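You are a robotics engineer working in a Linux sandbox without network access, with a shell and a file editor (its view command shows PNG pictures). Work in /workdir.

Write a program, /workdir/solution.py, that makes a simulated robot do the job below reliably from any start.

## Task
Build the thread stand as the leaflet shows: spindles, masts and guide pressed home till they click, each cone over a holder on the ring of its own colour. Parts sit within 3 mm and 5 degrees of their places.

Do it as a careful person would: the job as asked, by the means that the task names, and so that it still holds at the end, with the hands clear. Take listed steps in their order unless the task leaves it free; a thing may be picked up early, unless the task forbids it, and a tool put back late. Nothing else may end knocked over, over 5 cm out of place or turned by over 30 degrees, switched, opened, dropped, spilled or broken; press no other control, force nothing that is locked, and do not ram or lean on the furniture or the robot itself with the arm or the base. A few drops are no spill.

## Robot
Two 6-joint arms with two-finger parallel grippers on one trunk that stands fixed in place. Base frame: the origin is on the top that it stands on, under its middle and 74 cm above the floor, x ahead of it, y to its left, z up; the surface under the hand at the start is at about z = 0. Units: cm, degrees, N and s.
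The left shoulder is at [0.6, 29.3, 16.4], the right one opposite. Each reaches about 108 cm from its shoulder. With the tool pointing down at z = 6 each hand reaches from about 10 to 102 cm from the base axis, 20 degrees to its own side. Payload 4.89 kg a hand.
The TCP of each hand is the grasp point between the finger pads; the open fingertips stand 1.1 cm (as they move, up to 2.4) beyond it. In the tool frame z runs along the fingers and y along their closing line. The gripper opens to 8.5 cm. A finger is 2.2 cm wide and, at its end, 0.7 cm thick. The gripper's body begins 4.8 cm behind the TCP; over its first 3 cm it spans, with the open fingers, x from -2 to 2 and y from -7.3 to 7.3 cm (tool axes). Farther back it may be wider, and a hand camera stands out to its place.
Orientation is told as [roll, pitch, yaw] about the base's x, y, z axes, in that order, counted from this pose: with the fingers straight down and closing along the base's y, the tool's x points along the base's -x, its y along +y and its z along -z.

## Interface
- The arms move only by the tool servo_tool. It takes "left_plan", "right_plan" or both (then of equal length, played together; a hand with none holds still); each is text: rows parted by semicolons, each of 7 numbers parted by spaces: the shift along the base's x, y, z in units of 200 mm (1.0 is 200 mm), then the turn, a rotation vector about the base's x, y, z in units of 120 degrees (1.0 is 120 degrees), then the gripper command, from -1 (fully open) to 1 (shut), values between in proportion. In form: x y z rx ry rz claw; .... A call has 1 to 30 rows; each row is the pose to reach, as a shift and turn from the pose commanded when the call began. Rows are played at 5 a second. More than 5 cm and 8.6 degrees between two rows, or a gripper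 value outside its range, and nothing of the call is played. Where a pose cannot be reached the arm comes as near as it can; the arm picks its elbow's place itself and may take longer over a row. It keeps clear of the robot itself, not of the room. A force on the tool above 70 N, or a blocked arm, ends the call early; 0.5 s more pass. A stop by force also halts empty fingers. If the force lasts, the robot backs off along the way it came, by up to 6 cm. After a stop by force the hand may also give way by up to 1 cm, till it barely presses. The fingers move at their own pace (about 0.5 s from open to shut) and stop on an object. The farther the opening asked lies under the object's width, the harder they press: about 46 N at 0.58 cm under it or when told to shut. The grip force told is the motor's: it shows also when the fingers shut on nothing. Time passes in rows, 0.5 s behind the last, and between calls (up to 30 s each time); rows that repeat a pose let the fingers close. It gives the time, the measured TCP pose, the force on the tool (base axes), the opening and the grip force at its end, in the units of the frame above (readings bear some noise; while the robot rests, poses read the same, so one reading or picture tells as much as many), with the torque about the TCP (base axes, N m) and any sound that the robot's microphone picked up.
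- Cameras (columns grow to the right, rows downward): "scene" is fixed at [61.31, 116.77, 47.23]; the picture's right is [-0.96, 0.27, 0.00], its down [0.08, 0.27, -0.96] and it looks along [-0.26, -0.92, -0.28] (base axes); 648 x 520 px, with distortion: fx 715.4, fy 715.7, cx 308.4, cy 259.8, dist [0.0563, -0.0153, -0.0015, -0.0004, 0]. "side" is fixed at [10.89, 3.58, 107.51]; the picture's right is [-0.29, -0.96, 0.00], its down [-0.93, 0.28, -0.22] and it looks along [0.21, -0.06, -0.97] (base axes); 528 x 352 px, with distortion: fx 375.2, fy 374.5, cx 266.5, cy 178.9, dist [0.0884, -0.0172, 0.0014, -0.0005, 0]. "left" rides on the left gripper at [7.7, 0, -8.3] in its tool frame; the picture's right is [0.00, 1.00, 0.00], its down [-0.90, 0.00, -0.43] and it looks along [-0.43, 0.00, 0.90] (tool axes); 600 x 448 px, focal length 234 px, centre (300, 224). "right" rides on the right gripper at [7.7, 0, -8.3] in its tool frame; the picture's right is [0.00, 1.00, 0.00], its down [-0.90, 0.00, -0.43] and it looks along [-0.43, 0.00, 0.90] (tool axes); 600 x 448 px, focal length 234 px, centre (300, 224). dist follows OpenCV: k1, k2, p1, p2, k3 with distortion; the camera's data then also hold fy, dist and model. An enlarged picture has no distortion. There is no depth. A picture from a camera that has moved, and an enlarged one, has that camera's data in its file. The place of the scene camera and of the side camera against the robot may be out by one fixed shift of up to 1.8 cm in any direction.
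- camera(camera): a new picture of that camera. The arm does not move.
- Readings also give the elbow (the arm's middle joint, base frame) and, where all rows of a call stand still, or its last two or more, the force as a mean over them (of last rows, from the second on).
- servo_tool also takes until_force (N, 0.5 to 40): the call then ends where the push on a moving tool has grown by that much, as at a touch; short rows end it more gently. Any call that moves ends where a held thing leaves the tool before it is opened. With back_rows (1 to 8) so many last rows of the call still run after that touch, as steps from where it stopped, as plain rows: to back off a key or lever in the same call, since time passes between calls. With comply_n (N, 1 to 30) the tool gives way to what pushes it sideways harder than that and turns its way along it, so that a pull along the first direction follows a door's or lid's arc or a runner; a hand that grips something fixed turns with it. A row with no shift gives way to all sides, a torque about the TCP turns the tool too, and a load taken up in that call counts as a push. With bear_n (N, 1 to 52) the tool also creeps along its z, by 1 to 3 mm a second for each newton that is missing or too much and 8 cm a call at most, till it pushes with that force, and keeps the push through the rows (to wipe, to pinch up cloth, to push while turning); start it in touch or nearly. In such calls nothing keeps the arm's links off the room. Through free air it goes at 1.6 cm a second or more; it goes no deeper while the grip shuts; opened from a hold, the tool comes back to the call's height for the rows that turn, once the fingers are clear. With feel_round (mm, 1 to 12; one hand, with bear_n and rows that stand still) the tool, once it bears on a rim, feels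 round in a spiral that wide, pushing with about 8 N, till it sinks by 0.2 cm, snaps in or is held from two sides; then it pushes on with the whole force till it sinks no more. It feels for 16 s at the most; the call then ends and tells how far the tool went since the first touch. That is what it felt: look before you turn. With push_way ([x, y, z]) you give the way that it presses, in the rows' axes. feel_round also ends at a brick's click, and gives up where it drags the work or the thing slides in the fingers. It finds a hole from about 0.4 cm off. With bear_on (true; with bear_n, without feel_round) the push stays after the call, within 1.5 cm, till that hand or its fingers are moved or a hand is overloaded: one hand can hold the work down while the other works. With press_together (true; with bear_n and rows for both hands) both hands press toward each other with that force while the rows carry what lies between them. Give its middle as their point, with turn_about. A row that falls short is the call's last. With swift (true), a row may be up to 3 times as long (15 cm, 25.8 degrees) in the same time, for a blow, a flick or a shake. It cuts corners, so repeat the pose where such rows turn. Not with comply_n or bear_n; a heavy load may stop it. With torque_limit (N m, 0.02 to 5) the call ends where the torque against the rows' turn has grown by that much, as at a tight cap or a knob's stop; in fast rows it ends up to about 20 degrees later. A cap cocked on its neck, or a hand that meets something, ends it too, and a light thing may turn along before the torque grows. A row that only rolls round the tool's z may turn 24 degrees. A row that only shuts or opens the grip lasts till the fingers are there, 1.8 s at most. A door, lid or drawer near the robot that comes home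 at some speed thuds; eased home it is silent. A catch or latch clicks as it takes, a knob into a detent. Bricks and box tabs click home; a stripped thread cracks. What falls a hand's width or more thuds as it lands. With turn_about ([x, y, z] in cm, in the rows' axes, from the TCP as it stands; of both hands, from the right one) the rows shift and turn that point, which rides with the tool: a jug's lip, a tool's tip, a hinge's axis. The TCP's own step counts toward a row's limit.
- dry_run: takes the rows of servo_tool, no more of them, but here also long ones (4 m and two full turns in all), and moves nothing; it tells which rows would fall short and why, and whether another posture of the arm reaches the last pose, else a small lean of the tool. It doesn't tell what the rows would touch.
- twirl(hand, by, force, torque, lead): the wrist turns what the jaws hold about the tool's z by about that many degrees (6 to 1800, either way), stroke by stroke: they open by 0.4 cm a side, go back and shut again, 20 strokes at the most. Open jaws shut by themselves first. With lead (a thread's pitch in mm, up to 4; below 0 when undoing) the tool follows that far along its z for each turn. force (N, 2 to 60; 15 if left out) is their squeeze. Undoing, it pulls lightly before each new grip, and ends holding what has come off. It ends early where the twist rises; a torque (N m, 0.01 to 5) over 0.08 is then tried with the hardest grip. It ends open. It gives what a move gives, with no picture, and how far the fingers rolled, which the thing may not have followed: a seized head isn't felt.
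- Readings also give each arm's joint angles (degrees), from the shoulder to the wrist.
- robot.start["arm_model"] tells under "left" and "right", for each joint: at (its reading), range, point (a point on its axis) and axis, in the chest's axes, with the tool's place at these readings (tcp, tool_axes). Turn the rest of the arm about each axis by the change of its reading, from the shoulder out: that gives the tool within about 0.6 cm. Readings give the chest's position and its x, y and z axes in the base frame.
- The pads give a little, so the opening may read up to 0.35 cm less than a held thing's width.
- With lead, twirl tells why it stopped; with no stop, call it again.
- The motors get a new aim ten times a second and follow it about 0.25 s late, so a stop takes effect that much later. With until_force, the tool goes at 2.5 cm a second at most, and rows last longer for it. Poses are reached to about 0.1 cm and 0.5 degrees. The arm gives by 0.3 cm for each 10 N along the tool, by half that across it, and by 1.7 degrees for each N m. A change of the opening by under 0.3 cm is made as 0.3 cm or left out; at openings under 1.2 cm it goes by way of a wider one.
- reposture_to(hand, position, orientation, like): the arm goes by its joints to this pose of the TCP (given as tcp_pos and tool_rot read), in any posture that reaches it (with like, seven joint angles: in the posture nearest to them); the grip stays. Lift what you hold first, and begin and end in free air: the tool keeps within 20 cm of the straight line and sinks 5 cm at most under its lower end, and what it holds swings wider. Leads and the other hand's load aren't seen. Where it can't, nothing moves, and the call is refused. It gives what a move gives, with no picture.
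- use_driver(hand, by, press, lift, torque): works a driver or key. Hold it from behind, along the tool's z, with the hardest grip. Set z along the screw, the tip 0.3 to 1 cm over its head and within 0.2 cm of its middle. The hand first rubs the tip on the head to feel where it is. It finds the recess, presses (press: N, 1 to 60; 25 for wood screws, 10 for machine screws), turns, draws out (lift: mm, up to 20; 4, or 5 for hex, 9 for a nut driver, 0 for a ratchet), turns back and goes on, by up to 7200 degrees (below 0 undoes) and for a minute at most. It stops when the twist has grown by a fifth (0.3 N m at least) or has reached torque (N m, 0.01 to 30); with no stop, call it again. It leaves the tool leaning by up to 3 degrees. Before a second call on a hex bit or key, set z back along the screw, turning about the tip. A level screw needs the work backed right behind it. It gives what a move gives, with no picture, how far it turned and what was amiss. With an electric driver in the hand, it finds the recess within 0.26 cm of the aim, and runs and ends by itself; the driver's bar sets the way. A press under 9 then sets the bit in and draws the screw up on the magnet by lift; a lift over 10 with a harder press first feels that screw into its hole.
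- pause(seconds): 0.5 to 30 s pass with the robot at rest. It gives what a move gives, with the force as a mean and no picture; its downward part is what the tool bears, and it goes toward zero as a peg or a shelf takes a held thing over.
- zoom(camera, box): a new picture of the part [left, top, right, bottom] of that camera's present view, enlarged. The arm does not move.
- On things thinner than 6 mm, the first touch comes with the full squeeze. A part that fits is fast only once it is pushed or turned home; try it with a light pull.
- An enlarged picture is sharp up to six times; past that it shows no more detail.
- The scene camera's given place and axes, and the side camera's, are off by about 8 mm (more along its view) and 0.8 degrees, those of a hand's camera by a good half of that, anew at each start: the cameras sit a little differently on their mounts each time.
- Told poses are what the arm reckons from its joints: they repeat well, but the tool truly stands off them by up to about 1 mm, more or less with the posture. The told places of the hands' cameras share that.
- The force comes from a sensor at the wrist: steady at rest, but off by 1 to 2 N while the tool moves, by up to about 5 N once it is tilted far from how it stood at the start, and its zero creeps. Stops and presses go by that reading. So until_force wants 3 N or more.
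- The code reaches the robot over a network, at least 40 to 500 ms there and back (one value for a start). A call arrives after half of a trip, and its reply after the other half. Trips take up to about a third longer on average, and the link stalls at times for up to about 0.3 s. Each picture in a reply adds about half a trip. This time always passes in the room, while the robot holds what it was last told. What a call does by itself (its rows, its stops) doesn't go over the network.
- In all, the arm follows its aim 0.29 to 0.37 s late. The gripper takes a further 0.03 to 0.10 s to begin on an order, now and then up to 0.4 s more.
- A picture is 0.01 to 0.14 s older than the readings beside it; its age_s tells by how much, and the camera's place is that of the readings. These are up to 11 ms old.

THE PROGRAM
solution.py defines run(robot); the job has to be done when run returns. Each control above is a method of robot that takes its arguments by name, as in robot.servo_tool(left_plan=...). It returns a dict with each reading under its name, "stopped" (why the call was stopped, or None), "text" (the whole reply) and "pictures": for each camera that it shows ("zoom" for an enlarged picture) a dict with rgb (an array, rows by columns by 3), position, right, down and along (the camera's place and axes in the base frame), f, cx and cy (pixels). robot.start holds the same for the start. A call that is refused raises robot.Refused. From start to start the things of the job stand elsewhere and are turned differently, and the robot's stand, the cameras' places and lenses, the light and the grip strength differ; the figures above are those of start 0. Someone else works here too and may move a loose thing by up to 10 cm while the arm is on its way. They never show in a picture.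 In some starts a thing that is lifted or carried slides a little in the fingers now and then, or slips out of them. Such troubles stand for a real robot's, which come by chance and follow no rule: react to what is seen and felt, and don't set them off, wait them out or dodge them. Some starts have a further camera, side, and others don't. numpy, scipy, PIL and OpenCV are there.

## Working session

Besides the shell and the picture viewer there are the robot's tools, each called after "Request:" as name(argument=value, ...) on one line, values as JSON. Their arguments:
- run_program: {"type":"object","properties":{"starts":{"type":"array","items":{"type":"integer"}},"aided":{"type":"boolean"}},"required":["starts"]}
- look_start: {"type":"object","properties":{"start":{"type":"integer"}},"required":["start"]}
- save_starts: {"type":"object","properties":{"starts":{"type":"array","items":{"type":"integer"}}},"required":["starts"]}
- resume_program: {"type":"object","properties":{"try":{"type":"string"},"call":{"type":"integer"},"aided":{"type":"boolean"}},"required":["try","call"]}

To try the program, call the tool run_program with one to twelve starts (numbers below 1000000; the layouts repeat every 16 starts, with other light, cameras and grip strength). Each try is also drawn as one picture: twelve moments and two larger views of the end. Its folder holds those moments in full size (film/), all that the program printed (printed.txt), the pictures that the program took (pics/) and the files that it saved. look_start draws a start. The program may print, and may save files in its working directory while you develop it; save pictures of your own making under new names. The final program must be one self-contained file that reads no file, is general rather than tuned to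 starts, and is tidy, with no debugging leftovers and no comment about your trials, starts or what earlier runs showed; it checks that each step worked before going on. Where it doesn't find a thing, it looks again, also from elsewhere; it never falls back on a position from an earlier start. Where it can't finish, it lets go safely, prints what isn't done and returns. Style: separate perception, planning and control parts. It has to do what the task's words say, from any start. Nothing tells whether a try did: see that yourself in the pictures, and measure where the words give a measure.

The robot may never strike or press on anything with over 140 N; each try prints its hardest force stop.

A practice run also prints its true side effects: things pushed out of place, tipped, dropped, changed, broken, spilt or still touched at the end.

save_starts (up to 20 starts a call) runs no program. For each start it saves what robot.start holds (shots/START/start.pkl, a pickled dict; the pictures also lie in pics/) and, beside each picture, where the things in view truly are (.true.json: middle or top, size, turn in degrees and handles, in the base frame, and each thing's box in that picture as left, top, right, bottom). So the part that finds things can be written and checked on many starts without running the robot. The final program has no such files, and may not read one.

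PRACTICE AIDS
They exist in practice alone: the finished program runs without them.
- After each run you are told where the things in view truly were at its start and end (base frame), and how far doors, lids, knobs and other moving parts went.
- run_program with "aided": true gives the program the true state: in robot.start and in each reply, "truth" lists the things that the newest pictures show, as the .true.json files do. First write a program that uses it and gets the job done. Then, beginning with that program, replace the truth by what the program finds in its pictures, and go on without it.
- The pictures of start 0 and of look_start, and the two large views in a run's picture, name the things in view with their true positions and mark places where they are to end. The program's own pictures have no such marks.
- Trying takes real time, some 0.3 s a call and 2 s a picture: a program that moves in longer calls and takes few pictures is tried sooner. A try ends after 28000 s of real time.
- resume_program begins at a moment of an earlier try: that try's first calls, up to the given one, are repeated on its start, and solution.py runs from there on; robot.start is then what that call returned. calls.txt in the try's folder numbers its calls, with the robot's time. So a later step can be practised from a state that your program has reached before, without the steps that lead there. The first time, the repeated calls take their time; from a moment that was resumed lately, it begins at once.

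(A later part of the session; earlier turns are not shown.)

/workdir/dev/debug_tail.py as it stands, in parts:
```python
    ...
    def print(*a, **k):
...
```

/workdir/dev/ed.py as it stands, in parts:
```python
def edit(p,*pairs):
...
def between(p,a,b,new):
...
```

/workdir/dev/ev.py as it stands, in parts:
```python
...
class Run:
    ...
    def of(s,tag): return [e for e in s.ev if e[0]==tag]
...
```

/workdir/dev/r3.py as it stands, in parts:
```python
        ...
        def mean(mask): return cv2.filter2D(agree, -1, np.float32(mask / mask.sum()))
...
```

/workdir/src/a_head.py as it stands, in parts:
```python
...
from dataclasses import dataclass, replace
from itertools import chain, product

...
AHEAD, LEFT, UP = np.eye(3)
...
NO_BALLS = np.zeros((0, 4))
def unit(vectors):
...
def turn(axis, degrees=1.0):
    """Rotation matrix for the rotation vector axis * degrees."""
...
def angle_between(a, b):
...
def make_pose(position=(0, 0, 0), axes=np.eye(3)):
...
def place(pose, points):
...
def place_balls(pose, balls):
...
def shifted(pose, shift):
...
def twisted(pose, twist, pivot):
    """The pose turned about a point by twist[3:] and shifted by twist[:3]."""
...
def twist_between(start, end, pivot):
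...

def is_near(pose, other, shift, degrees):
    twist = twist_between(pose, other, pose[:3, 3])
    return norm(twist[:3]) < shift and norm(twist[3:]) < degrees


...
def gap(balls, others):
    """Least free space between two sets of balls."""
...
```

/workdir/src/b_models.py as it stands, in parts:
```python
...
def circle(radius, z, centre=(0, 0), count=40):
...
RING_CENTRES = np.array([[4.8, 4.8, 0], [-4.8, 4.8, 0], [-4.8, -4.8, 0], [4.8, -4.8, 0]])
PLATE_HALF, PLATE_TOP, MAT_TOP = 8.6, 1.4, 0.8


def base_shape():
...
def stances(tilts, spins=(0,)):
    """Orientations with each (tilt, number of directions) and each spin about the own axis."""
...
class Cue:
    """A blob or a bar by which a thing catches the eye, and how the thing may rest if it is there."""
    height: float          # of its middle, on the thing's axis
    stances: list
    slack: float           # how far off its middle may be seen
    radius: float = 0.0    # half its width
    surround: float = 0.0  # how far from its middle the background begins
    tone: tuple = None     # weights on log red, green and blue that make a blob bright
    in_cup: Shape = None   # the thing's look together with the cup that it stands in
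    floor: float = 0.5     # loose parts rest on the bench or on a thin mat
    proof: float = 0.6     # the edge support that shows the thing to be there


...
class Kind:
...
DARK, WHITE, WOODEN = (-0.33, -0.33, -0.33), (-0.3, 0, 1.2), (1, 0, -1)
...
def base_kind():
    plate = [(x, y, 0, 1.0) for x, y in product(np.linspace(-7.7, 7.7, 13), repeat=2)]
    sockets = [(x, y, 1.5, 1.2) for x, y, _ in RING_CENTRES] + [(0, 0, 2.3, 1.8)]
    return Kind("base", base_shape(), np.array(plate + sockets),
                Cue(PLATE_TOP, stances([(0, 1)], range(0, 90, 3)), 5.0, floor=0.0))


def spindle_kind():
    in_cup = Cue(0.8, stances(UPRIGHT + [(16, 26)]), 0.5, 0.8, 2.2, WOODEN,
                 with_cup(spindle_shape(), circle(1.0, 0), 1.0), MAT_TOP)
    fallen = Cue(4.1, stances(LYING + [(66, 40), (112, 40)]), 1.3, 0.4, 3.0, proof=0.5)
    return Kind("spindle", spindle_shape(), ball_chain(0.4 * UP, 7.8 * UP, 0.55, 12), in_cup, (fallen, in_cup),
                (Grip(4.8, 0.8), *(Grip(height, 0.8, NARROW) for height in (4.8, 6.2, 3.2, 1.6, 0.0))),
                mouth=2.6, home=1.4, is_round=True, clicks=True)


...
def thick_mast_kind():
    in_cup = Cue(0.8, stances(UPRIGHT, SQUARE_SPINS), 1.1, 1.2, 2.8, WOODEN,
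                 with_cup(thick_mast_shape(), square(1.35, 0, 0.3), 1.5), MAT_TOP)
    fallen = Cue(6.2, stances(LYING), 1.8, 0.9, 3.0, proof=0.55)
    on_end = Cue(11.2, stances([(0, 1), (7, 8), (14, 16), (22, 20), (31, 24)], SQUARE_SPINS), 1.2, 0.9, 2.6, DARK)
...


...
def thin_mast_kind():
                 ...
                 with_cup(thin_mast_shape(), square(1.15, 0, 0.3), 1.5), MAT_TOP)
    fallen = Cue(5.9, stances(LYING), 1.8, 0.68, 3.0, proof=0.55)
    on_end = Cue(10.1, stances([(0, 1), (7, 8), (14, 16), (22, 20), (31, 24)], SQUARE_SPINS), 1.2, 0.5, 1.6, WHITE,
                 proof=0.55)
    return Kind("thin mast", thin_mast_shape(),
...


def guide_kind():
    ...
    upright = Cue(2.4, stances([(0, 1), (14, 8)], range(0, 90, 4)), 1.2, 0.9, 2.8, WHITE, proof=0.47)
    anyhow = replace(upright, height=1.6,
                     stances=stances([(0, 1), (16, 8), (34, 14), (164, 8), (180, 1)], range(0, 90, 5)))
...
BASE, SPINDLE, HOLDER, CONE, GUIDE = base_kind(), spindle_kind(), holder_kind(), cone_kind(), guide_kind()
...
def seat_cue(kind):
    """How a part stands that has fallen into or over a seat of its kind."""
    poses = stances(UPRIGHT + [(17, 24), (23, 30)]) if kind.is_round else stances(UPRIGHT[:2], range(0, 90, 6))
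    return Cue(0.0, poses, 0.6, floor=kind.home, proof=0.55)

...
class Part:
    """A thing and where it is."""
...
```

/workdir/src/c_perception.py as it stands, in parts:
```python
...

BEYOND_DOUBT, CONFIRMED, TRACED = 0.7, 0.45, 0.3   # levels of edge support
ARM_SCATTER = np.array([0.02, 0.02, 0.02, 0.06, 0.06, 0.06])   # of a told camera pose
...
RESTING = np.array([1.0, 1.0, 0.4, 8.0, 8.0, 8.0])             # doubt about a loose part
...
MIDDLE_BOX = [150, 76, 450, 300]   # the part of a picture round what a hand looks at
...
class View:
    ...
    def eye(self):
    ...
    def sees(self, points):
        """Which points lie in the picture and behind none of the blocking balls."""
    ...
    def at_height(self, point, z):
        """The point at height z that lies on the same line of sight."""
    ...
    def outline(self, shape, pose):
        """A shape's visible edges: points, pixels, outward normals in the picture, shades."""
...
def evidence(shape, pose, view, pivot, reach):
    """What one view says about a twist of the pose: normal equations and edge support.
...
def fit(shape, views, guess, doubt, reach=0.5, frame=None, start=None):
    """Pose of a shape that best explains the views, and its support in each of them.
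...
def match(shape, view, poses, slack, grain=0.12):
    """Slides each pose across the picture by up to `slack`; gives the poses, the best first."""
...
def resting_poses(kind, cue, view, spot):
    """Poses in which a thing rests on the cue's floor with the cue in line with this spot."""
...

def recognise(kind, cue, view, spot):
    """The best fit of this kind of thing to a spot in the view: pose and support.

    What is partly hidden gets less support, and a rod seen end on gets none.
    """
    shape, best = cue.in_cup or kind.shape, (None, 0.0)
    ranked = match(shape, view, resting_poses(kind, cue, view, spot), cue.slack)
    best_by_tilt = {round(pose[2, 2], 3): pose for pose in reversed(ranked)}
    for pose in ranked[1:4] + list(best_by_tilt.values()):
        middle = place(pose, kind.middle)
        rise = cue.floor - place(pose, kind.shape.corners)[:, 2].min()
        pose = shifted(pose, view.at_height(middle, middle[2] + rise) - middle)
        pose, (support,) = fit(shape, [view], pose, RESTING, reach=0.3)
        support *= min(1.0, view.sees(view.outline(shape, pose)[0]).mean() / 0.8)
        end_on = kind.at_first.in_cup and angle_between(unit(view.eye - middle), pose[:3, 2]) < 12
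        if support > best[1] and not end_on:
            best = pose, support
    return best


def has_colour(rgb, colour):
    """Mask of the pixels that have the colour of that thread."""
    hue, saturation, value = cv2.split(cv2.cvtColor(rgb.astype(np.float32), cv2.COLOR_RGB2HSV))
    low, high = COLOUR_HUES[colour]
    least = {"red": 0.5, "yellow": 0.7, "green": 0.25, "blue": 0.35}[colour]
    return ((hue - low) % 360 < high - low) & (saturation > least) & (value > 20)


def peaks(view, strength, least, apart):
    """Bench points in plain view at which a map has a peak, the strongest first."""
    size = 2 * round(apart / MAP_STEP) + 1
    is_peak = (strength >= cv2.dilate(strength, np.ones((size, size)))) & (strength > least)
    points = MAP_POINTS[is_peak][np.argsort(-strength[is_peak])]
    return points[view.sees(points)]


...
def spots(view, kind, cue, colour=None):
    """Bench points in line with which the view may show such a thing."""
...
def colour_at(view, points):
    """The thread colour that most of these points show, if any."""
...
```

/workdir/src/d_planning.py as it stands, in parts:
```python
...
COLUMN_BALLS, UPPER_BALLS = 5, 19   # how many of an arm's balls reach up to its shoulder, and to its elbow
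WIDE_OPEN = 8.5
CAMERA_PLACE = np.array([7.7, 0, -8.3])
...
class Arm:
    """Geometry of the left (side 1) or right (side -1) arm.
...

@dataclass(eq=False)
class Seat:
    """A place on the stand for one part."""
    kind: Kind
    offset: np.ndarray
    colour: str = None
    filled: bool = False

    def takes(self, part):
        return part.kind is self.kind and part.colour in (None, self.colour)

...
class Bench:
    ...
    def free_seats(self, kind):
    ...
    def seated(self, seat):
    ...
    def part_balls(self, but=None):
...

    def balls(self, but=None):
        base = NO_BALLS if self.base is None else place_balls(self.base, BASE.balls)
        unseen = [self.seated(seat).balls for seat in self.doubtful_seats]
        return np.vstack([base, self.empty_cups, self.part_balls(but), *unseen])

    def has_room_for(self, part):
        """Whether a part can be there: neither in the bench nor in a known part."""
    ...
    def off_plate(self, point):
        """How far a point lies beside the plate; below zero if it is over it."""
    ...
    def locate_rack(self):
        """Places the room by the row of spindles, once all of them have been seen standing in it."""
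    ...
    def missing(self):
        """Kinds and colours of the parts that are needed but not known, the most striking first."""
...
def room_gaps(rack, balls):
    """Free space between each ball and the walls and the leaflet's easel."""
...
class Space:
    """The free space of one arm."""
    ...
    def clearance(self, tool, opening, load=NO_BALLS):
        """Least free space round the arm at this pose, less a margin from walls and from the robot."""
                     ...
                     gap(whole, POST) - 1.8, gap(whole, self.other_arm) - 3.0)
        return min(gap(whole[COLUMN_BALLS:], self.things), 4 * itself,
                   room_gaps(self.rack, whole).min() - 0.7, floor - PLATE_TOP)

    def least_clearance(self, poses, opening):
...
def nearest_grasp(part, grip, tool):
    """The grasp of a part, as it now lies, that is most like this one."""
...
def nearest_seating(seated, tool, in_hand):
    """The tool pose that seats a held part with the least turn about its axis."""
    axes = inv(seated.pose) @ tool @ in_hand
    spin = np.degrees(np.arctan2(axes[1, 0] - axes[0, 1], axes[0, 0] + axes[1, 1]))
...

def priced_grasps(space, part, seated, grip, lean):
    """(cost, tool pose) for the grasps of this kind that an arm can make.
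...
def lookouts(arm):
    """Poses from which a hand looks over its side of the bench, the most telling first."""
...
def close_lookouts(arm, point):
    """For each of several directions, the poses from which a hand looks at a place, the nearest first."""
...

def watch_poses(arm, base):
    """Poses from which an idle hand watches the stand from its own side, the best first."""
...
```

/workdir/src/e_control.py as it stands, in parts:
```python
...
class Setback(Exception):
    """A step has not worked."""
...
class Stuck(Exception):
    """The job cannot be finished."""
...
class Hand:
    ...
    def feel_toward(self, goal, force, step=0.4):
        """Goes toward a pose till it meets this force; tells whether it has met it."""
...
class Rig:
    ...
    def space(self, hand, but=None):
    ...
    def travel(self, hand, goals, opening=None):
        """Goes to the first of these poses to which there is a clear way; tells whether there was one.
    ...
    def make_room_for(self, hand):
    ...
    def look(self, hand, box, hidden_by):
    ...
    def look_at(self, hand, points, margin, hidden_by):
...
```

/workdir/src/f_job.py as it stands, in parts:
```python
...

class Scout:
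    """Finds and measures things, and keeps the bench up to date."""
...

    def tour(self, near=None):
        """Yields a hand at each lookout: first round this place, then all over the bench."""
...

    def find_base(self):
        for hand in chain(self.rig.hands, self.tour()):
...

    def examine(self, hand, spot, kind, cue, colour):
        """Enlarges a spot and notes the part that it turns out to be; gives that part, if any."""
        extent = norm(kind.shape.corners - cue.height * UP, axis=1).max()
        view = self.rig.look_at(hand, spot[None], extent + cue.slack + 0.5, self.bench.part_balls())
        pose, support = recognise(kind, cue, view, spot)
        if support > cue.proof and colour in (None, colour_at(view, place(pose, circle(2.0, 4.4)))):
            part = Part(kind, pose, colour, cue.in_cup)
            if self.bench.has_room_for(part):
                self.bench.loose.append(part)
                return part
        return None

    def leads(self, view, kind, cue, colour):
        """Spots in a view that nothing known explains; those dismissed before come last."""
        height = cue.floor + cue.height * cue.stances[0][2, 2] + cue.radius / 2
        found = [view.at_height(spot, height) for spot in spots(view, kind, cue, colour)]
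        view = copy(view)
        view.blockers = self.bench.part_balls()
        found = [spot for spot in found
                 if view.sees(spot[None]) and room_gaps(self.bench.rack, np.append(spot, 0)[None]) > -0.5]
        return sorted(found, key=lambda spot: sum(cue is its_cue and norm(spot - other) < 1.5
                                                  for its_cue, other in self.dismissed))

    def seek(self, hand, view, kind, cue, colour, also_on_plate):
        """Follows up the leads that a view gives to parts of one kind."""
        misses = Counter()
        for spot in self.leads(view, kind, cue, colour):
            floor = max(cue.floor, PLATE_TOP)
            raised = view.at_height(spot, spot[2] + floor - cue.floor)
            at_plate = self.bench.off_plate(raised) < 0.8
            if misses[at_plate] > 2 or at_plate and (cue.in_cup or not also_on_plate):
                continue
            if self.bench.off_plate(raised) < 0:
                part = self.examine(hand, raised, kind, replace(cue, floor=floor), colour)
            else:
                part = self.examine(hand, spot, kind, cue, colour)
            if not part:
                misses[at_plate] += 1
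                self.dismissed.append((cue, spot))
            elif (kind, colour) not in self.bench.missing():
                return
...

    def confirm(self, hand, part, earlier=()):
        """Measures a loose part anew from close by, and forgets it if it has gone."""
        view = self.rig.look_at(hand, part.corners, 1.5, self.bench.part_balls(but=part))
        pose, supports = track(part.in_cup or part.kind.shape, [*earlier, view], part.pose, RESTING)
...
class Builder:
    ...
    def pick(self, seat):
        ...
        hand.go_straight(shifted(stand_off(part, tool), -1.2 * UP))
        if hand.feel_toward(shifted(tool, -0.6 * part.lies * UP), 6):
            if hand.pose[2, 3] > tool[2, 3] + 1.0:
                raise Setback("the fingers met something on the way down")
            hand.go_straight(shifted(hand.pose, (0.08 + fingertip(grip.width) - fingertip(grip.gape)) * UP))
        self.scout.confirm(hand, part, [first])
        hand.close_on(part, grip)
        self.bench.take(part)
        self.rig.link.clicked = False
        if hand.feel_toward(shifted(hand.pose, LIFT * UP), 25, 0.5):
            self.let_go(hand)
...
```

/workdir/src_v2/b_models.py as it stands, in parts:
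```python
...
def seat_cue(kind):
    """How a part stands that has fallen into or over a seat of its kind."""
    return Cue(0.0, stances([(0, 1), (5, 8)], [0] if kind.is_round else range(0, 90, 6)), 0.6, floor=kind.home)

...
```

```bash
cd /workdir && cp -r src src_v3 && python3 - <<'E'
import sys; sys.path.insert(0,'/workdir/dev')
from ed import *
between('src/c_perception.py','def recognise(','def has_colour','''def recognise(kind, cue, view, spot):
    """The best fit of this kind of thing to a spot in the view: pose and support.

    What is partly hidden or would need a prop gets less support, and a rod seen end on gets none.
    """
    shape, best = cue.in_cup or kind.shape, (None, 0.0)
    ranked = match(shape, view, resting_poses(kind, cue, view, spot), cue.slack)
    best_by_tilt = {round(pose[2, 2], 3): pose for pose in reversed(ranked)}
    for pose in ranked[1:4] + list(best_by_tilt.values()):
        middle = place(pose, kind.middle)
        rise = cue.floor - place(pose, kind.shape.corners)[:, 2].min()
        pose = shifted(pose, view.at_height(middle, middle[2] + rise) - middle)
        pose, (support,) = fit(shape, [view], pose, RESTING, reach=0.3)
        support *= min(1.0, view.sees(view.outline(shape, pose)[0]).mean() / 0.8)
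        support -= 0.003 * abs((angle_between(pose[:3, 2], UP) + 45) % 90 - 45)
        end_on = kind.at_first.in_cup and angle_between(unit(view.eye - middle), pose[:3, 2]) < 12
        if support > best[1] and not end_on:
            best = pose, support
    return best


def triangulate(part, cue, first, second):
    """Pose and supports of a part that was recognised in the first view, as both views show it."""
    shape, views, pivot = cue.in_cup or part.kind.shape, (first, second), part.middle
    guesses = [part.pose]
    other = recognise(part.kind, replace(cue, slack=cue.slack + 1.0), second, place(part.pose, cue.height * UP))[0]
    if other is not None:
        guesses.append(spun_like(other, part.pose, part.kind.is_round))
        weights = [evidence(shape, pose, view, pivot, 0.1)[0] + 1e-3 * np.eye(6) for pose, view in zip(guesses, views)]
        twist = np.linalg.solve(sum(weights), weights[1] @ twist_between(*guesses, pivot))
        guesses.append(twisted(part.pose, twist, pivot))
    return max((fit(shape, views, guess, RESTING) for guess in guesses), key=lambda result: np.mean(result[1]))


''')
edit('src/a_head.py',('''def is_near(''','''def spun_like(pose, other, is_round):
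    """The pose of a round or square thing, spun about its axis to look the same and be nearest to another."""
    axes = inv(pose) @ other
    spin = np.degrees(np.arctan2(axes[1, 0] - axes[0, 1], axes[0, 0] + axes[1, 1]))
    return pose @ make_pose(axes=turn(UP, spin if is_round else 90 * round(spin / 90)))


def is_near('''))
between('src/d_planning.py','    axes = inv(seated.pose) @ tool @ in_hand','def priced_grasps','''    return spun_like(seated.pose, tool @ in_hand, seated.kind.is_round) @ inv(in_hand)


''')
edit('src/d_planning.py',('''        return min(gap(whole[COLUMN_BALLS:], self.things), 4 * itself,
                   room_gaps(self.rack, whole).min() - 0.7, floor - PLATE_TOP)
''','''        things = min(gap(np.vstack([hand, load]), self.things),
                     gap(np.vstack([arm[COLUMN_BALLS:], wrist]), self.things) - 1.8)
        return min(things, 4 * itself, room_gaps(self.rack, whole).min() - 0.7, floor - PLATE_TOP)
'''),
('''    def balls(self, but=None):
        base = NO_BALLS if self.base is None else place_balls(self.base, BASE.balls)
        unseen = [self.seated(seat).balls for seat in self.doubtful_seats]
        return np.vstack([base, self.empty_cups, self.part_balls(but), *unseen])
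''','''    def view_blockers(self, but=None):
        return np.vstack([self.part_balls(but), place_balls(self.base, SOCKET_BALLS)])

    def balls(self, but=None):
        base = NO_BALLS if self.base is None else place_balls(self.base, BASE.balls)
        unseen = [self.seated(seat).balls for seat in self.doubtful_seats]
        return np.vstack([base, self.empty_cups, self.part_balls(but), *unseen])
'''))
edit('src/b_models.py',('''    sockets = [(x, y, 1.5, 1.2) for x, y, _ in RING_CENTRES] + [(0, 0, 2.3, 1.8)]
    return Kind("base", base_shape(), np.array(plate + sockets),''','''    return Kind("base", base_shape(), np.vstack([plate, SOCKET_BALLS]),'''),
('''PLATE_HALF, PLATE_TOP, MAT_TOP = 8.6, 1.4, 0.8
''','''PLATE_HALF, PLATE_TOP, MAT_TOP = 8.6, 1.4, 0.8
SOCKET_BALLS = np.array([(x, y, 1.5, 1.2) for x, y, _ in RING_CENTRES] + [(0, 0, 2.3, 1.8)])
'''),
('''    proof: float = 0.6     # the edge support that shows the thing to be there
''','''    proof: float = 0.6     # the edge support with which a single view shows the thing to be there
'''),
("1.3, 0.4, 3.0, proof=0.5)","1.3, 0.4, 3.0)"),("1.8, 0.9, 3.0, proof=0.55)","1.8, 0.9, 3.0)"),("1.8, 0.68, 3.0, proof=0.55)","1.8, 0.68, 3.0)"),
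("1.2, 0.5, 1.6, WHITE,\n                 proof=0.55)","1.2, 0.5, 1.6, WHITE)"),(", floor=kind.home, proof=0.55)",", floor=kind.home)"),
("anyhow = replace(upright, height=1.6,","anyhow = replace(upright, height=1.6, slack=2.2,"))
between('src/f_job.py','    def examine(','    def confirm(','''    def examine(self, hand, spot, kind, cue, colour):
        """Enlarges a spot; gives the sighting if such a part may well be there."""
        extent = norm(kind.shape.corners - cue.height * UP, axis=1).max()
        view = self.rig.look_at(hand, spot[None], extent + cue.slack + 0.5, self.bench.view_blockers())
        pose, support = recognise(kind, cue, view, spot)
        if support > LIKELY and colour in (None, colour_at(view, place(pose, circle(2.0, 4.4)))):
            part = Part(kind, pose, colour, cue.in_cup)
            if self.bench.has_room_for(part):
                return Sighting(part, cue, view, support)
        return None

    def leads(self, view, kind, cue, colour):
        """Spots in a view that nothing known explains; those followed up before come last."""
        height = cue.floor + cue.height * cue.stances[0][2, 2] + cue.radius / 2
        found = [view.at_height(spot, height) for spot in spots(view, kind, cue, colour)]
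        view = copy(view)
        view.blockers = self.bench.part_balls()
        found = [spot for spot in found
                 if view.sees(spot[None]) and room_gaps(self.bench.rack, np.append(spot, 0)[None]) > -0.5]
        return sorted(found, key=lambda spot: sum(cue is its_cue and norm(spot - other) < 1.5
                                                  for its_cue, other in self.dismissed))

    def sightings(self, hand, view, kind, cue, colour, also_on_plate):
        """Follows up the leads that a view gives to parts of one kind, till several have led nowhere."""
        misses = Counter()
        for spot in self.leads(view, kind, cue, colour):
            floor = max(cue.floor, PLATE_TOP)
            raised = view.at_height(spot, spot[2] + floor - cue.floor)
            at_plate = self.bench.off_plate(raised) < 0.8
            if misses[at_plate] > 2 or at_plate and (cue.in_cup or not also_on_plate):
                continue
            if self.bench.off_plate(raised) < 0:
                sighting = self.examine(hand, raised, kind, replace(cue, floor=floor), colour)
            else:
                sighting = self.examine(hand, spot, kind, cue, colour)
            if sighting:
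                yield sighting
            else:
                misses[at_plate] += 1
                self.dismissed.append((cue, spot))

    def survey(self):
        """Finds the parts as they stand at first."""
        bench = self.bench
        for hand in self.tour():
            view = self.rig.look(hand, None, NO_BALLS)
            for kind, colour in bench.missing():
                for sighting in self.sightings(hand, view, kind, kind.at_first, colour, also_on_plate=False):
                    if sighting.support > kind.at_first.proof:
                        bench.loose.append(sighting.part)
                    if (kind, colour) not in bench.missing():
                        break
                bench.locate_rack()
            if not bench.missing():
                return

    def look_round(self, hand, kind, colour):
        """Yields what may be a missing part, as seen from where the hand is."""
        yield from filter(None, (self.examine(hand, self.bench.seated(seat).pose[:3, 3], kind, seat_cue(kind), colour)
                                 for seat in self.bench.doubtful_seats))
        for box in (MIDDLE_BOX, None):
            view = self.rig.look(hand, box, NO_BALLS)
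            for cue in kind.astray:
                yield from self.sightings(hand, view, kind, cue, colour, also_on_plate=True)

    def verify(self, hand, sighting):
        """Looks at a sighting from other sides; notes the part, and tells so, if it is real."""
        part, first = sighting.part, sighting.view
        self.bench.loose.append(part)
        visits = (hand for hand in (hand, self.rig.other(hand))
                  for poses in islice(second_lookouts(self.rig.space(hand), part.middle, first.eye), 2)
                  if self.visit(hand, poses))
        for hand in islice(visits, 3 if sighting.support > sighting.cue.proof else 1):
            second = self.rig.look_at(hand, part.corners, 2.5, self.bench.view_blockers(but=part))
            pose, supports = triangulate(part, sighting.cue, first, second)
            if min(supports) > LIKELY and np.mean(supports) > VERIFIED:
                part.pose = pose
                return True
        self.bench.loose.remove(part)
        return False

    def find_from_here(self, hand, wanted):
        found = []
        for sighting in self.look_round(hand, wanted.kind, wanted.colour):
            found.append(sighting)
            if sighting.support > BEYOND_DOUBT:
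                break
        return any(self.verify(hand, sighting) for sighting in sorted(found, key=lambda each: -each.support)[:2])

    def search(self, wanted, near):
        """Seeks a part like this one, however it has come to rest, also on the free seats."""
        bench = self.bench
        bench.doubtful_seats = [seat for seat in bench.free_seats(wanted.kind)
                                if near is None or norm((bench.seated(seat).middle - near)[:2]) < 5]
        try:
            found = any(self.find_from_here(hand, wanted) for hand in self.tour(near))
        finally:
            bench.doubtful_seats = []
        self.vain_searches = 0 if found else self.vain_searches + 1
        if self.vain_searches > 1:
            raise Stuck(f"a {wanted.kind.name} is nowhere to be seen")

''')
between('src/f_job.py','    def tour(','    def find_base','''    def visit(self, hand, poses):
        rig = self.rig
        return rig.travel(hand, poses, WIDE_OPEN) or rig.make_room_for(hand) and rig.travel(hand, poses, WIDE_OPEN)

    def tour(self, near=None):
        """Yields a hand at each lookout: by doubtful seats, round this place, then all over the bench."""
        hands, stops = self.rig.hands, []
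        if self.bench.doubtful_seats:
            stops += [(hand, watch_poses(hand.arm, self.bench.base)) for hand in hands]
        if near is not None:
            hand = max(hands, key=lambda hand: hand.arm.side * near[1])
            stops += [(hand, poses) for poses in close_lookouts(hand.arm, near)]
        stops += [(hand, [pose]) for poses in zip(*(lookouts(hand.arm) for hand in hands))
                  for hand, pose in zip(hands, poses)]
        return (hand for hand, poses in stops if self.visit(hand, poses))

''')
edit('src/f_job.py',('''class Scout:''','''@dataclass
class Sighting:
    """A part as a single view shows it."""
    part: Part
    cue: Cue
    view: View
    support: float


class Scout:'''),
('''part.corners, 1.5, self.bench.part_balls(but=part))''','''part.corners, 1.5, self.bench.view_blockers(but=part))'''),
('''        if hand.feel_toward(shifted(tool, -0.6 * part.lies * UP), 6):
''','''        if hand.feel_toward(shifted(tool, -0.6 * part.lies * UP), 6) or part.lies:
'''),
('''        self.scout.confirm(hand, part, [first])
''','''        self.scout.confirm(hand, part, [first])
        if not is_near(tool, nearest_grasp(part, grip, tool), 0.7, 8.0):
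            self.failed_grasps.pop()
            raise Setback("it lies otherwise than it seemed from above")
'''))
edit('src/a_head.py',('import chain, product','import chain, islice, product'))
edit('src/c_perception.py',('BEYOND_DOUBT, CONFIRMED, TRACED = 0.7, 0.45, 0.3 ','BEYOND_DOUBT, VERIFIED, CONFIRMED, LIKELY, TRACED = 0.7, 0.5, 0.45, 0.4, 0.3 '))
edit('src/d_planning.py',('''def watch_poses(''','''def second_lookouts(space, point, eye):
    """Yields those of the close lookouts that are free and see a point from another side than this eye."""
    for poses in close_lookouts(space.arm, point):
        poses = [pose for pose in poses if space.clearance(pose, WIDE_OPEN) > 0
                 and angle_between(unit(place(pose, CAMERA_PLACE) - point), unit(eye - point)) > 22]
        if poses:
            yield poses


def watch_poses('''))
E
cd dev; cat > u9.py <<'E'
from ev import *
a=Arm(-1)
for p in ((30,-20,0),(48,0,0),(15,-30,0)):
  p=np.array(p,float); sp=Space(a,NO_BALLS,NO_BALLS,make_pose((34.5,-29.5,0)))
  for poses in close_lookouts(a,p):
    d=[place(q,CAMERA_PLACE)-p for q in poses]; print(p,unit(d[0]),'%.0f'%norm(d[0]),[sp.clearance(q,8.5)>0 for q in poses])
R=Run(13,28)
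for e in R.of('spots'):
    if 348<e[4]['n']<366: print(e[4]['n'],e[5][:9,:2].tolist(),R.view(e[4]).eye)
E
python3 u9.py | sed 's/np.//g; s/\(\.[0-9]\)[0-9]\{5,\}/\1/g'
```

```text
[ 30. -20.   0.] [-0.03 -0.01  1.  ] 30 [True_, True_, True_]
[ 30. -20.   0.] [ 0.09 -0.52  0.85] 31 [True_, True_, True_]
[ 30. -20.   0.] [0.47 0.   0.88] 36 [True_, True_, False_]
[ 30. -20.   0.] [-0.15  0.42  0.89] 30 [True_, True_, True_]
[ 30. -20.   0.] [-0.53  0.    0.85] 31 [True_, False_, False_]
[ 30. -20.   0.] [0.   0.47 0.88] 36 [True_, True_, True_]
[48.  0.  0.] [-0.03 -0.01  1.  ] 30 [True_, True_, True_]
[48.  0.  0.] [ 0.09 -0.52  0.85] 31 [True_, True_, True_]
[48.  0.  0.] [0.47 0.   0.88] 36 [False, False, False]
[48.  0.  0.] [-0.15  0.42  0.89] 30 [True_, True_, True_]
[48.  0.  0.] [-0.53  0.    0.85] 31 [True_, True_, True_]
[48.  0.  0.] [0.   0.47 0.88] 36 [False, False, False]
[ 15. -30.   0.] [-0.03 -0.01  1.  ] 30 [True_, True_, True_]
[ 15. -30.   0.] [ 0.09 -0.52  0.85] 31 [False, False, False]
[ 15. -30.   0.] [0.47 0.   0.88] 36 [True_, True_, True_]
[ 15. -30.   0.] [-0.15  0.42  0.89] 30 [False_, False_, False_]
[ 15. -30.   0.] [-0.53  0.    0.85] 31 [False, False, False_]
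[ 15. -30.   0.] [0.   0.47 0.88] 36 [True_, True_, True_]
354 [[44.6, -18.9], [43.8, -2.9], [43.8, -26.7], [34.2, 6.2], [35.0, -2.3], [65.2, -16.7], [56.2, -21.5], [41.8, 15.8], [33.4, 10.6]] [ 39.61 -42.34  41.32]
```

```bash
cd /workdir && ls && wc -l src/*.py dev/*.py && cat dev/mk.sh
```

```text
dev
pics
runs
shots
solution.py
src
src_v1
src_v2
src_v3
start0
   106 src/a_head.py
   350 src/b_models.py
   359 src/c_perception.py
   451 src/d_planning.py
   225 src/e_control.py
   447 src/f_job.py
    95 dev/debug_tail.py
     9 dev/ed.py
    93 dev/eng0.py
    23 dev/ev.py
    23 dev/geo.py
    26 dev/geo2.py
    29 dev/geo3.py
    32 dev/lib0.py
    12 dev/mont.py
    10 dev/q1.py
    19 dev/q2.py
     9 dev/q3.py
    10 dev/q4.py
    13 dev/q5.py
    20 dev/q6.py
    12 dev/q7.py
    53 dev/r1.py
    52 dev/r2.py
    53 dev/r3.py
    49 dev/r4.py
    22 dev/r5.py
     6 dev/r5s.py
    42 dev/r6.py
    14 dev/s1.py
    15 dev/sum.py
    24 dev/t1.py
    16 dev/t2.py
    31 dev/t3.py
    16 dev/t4.py
    35 dev/tail_data.py
    45 dev/tail_drop.py
    28 dev/tail_dry.py
    13 dev/tail_survey.py
     9 dev/u1.py
     8 dev/u2.py
    20 dev/u3.py
     9 dev/u4.py
    13 dev/u5.py
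    16 dev/u6.py
     7 dev/u7.py
    15 dev/u8.py
     5 dev/u8s.py
     9 dev/u9.py
  2998 total
#!/bin/bash
cd /workdir; cat src/[a-f]_*.py > solution.py
for f in "$@"; do cat dev/$f >> solution.py; done
python3 -c "import ast;ast.parse(open('solution.py').read())" && wc -l solution.py
```

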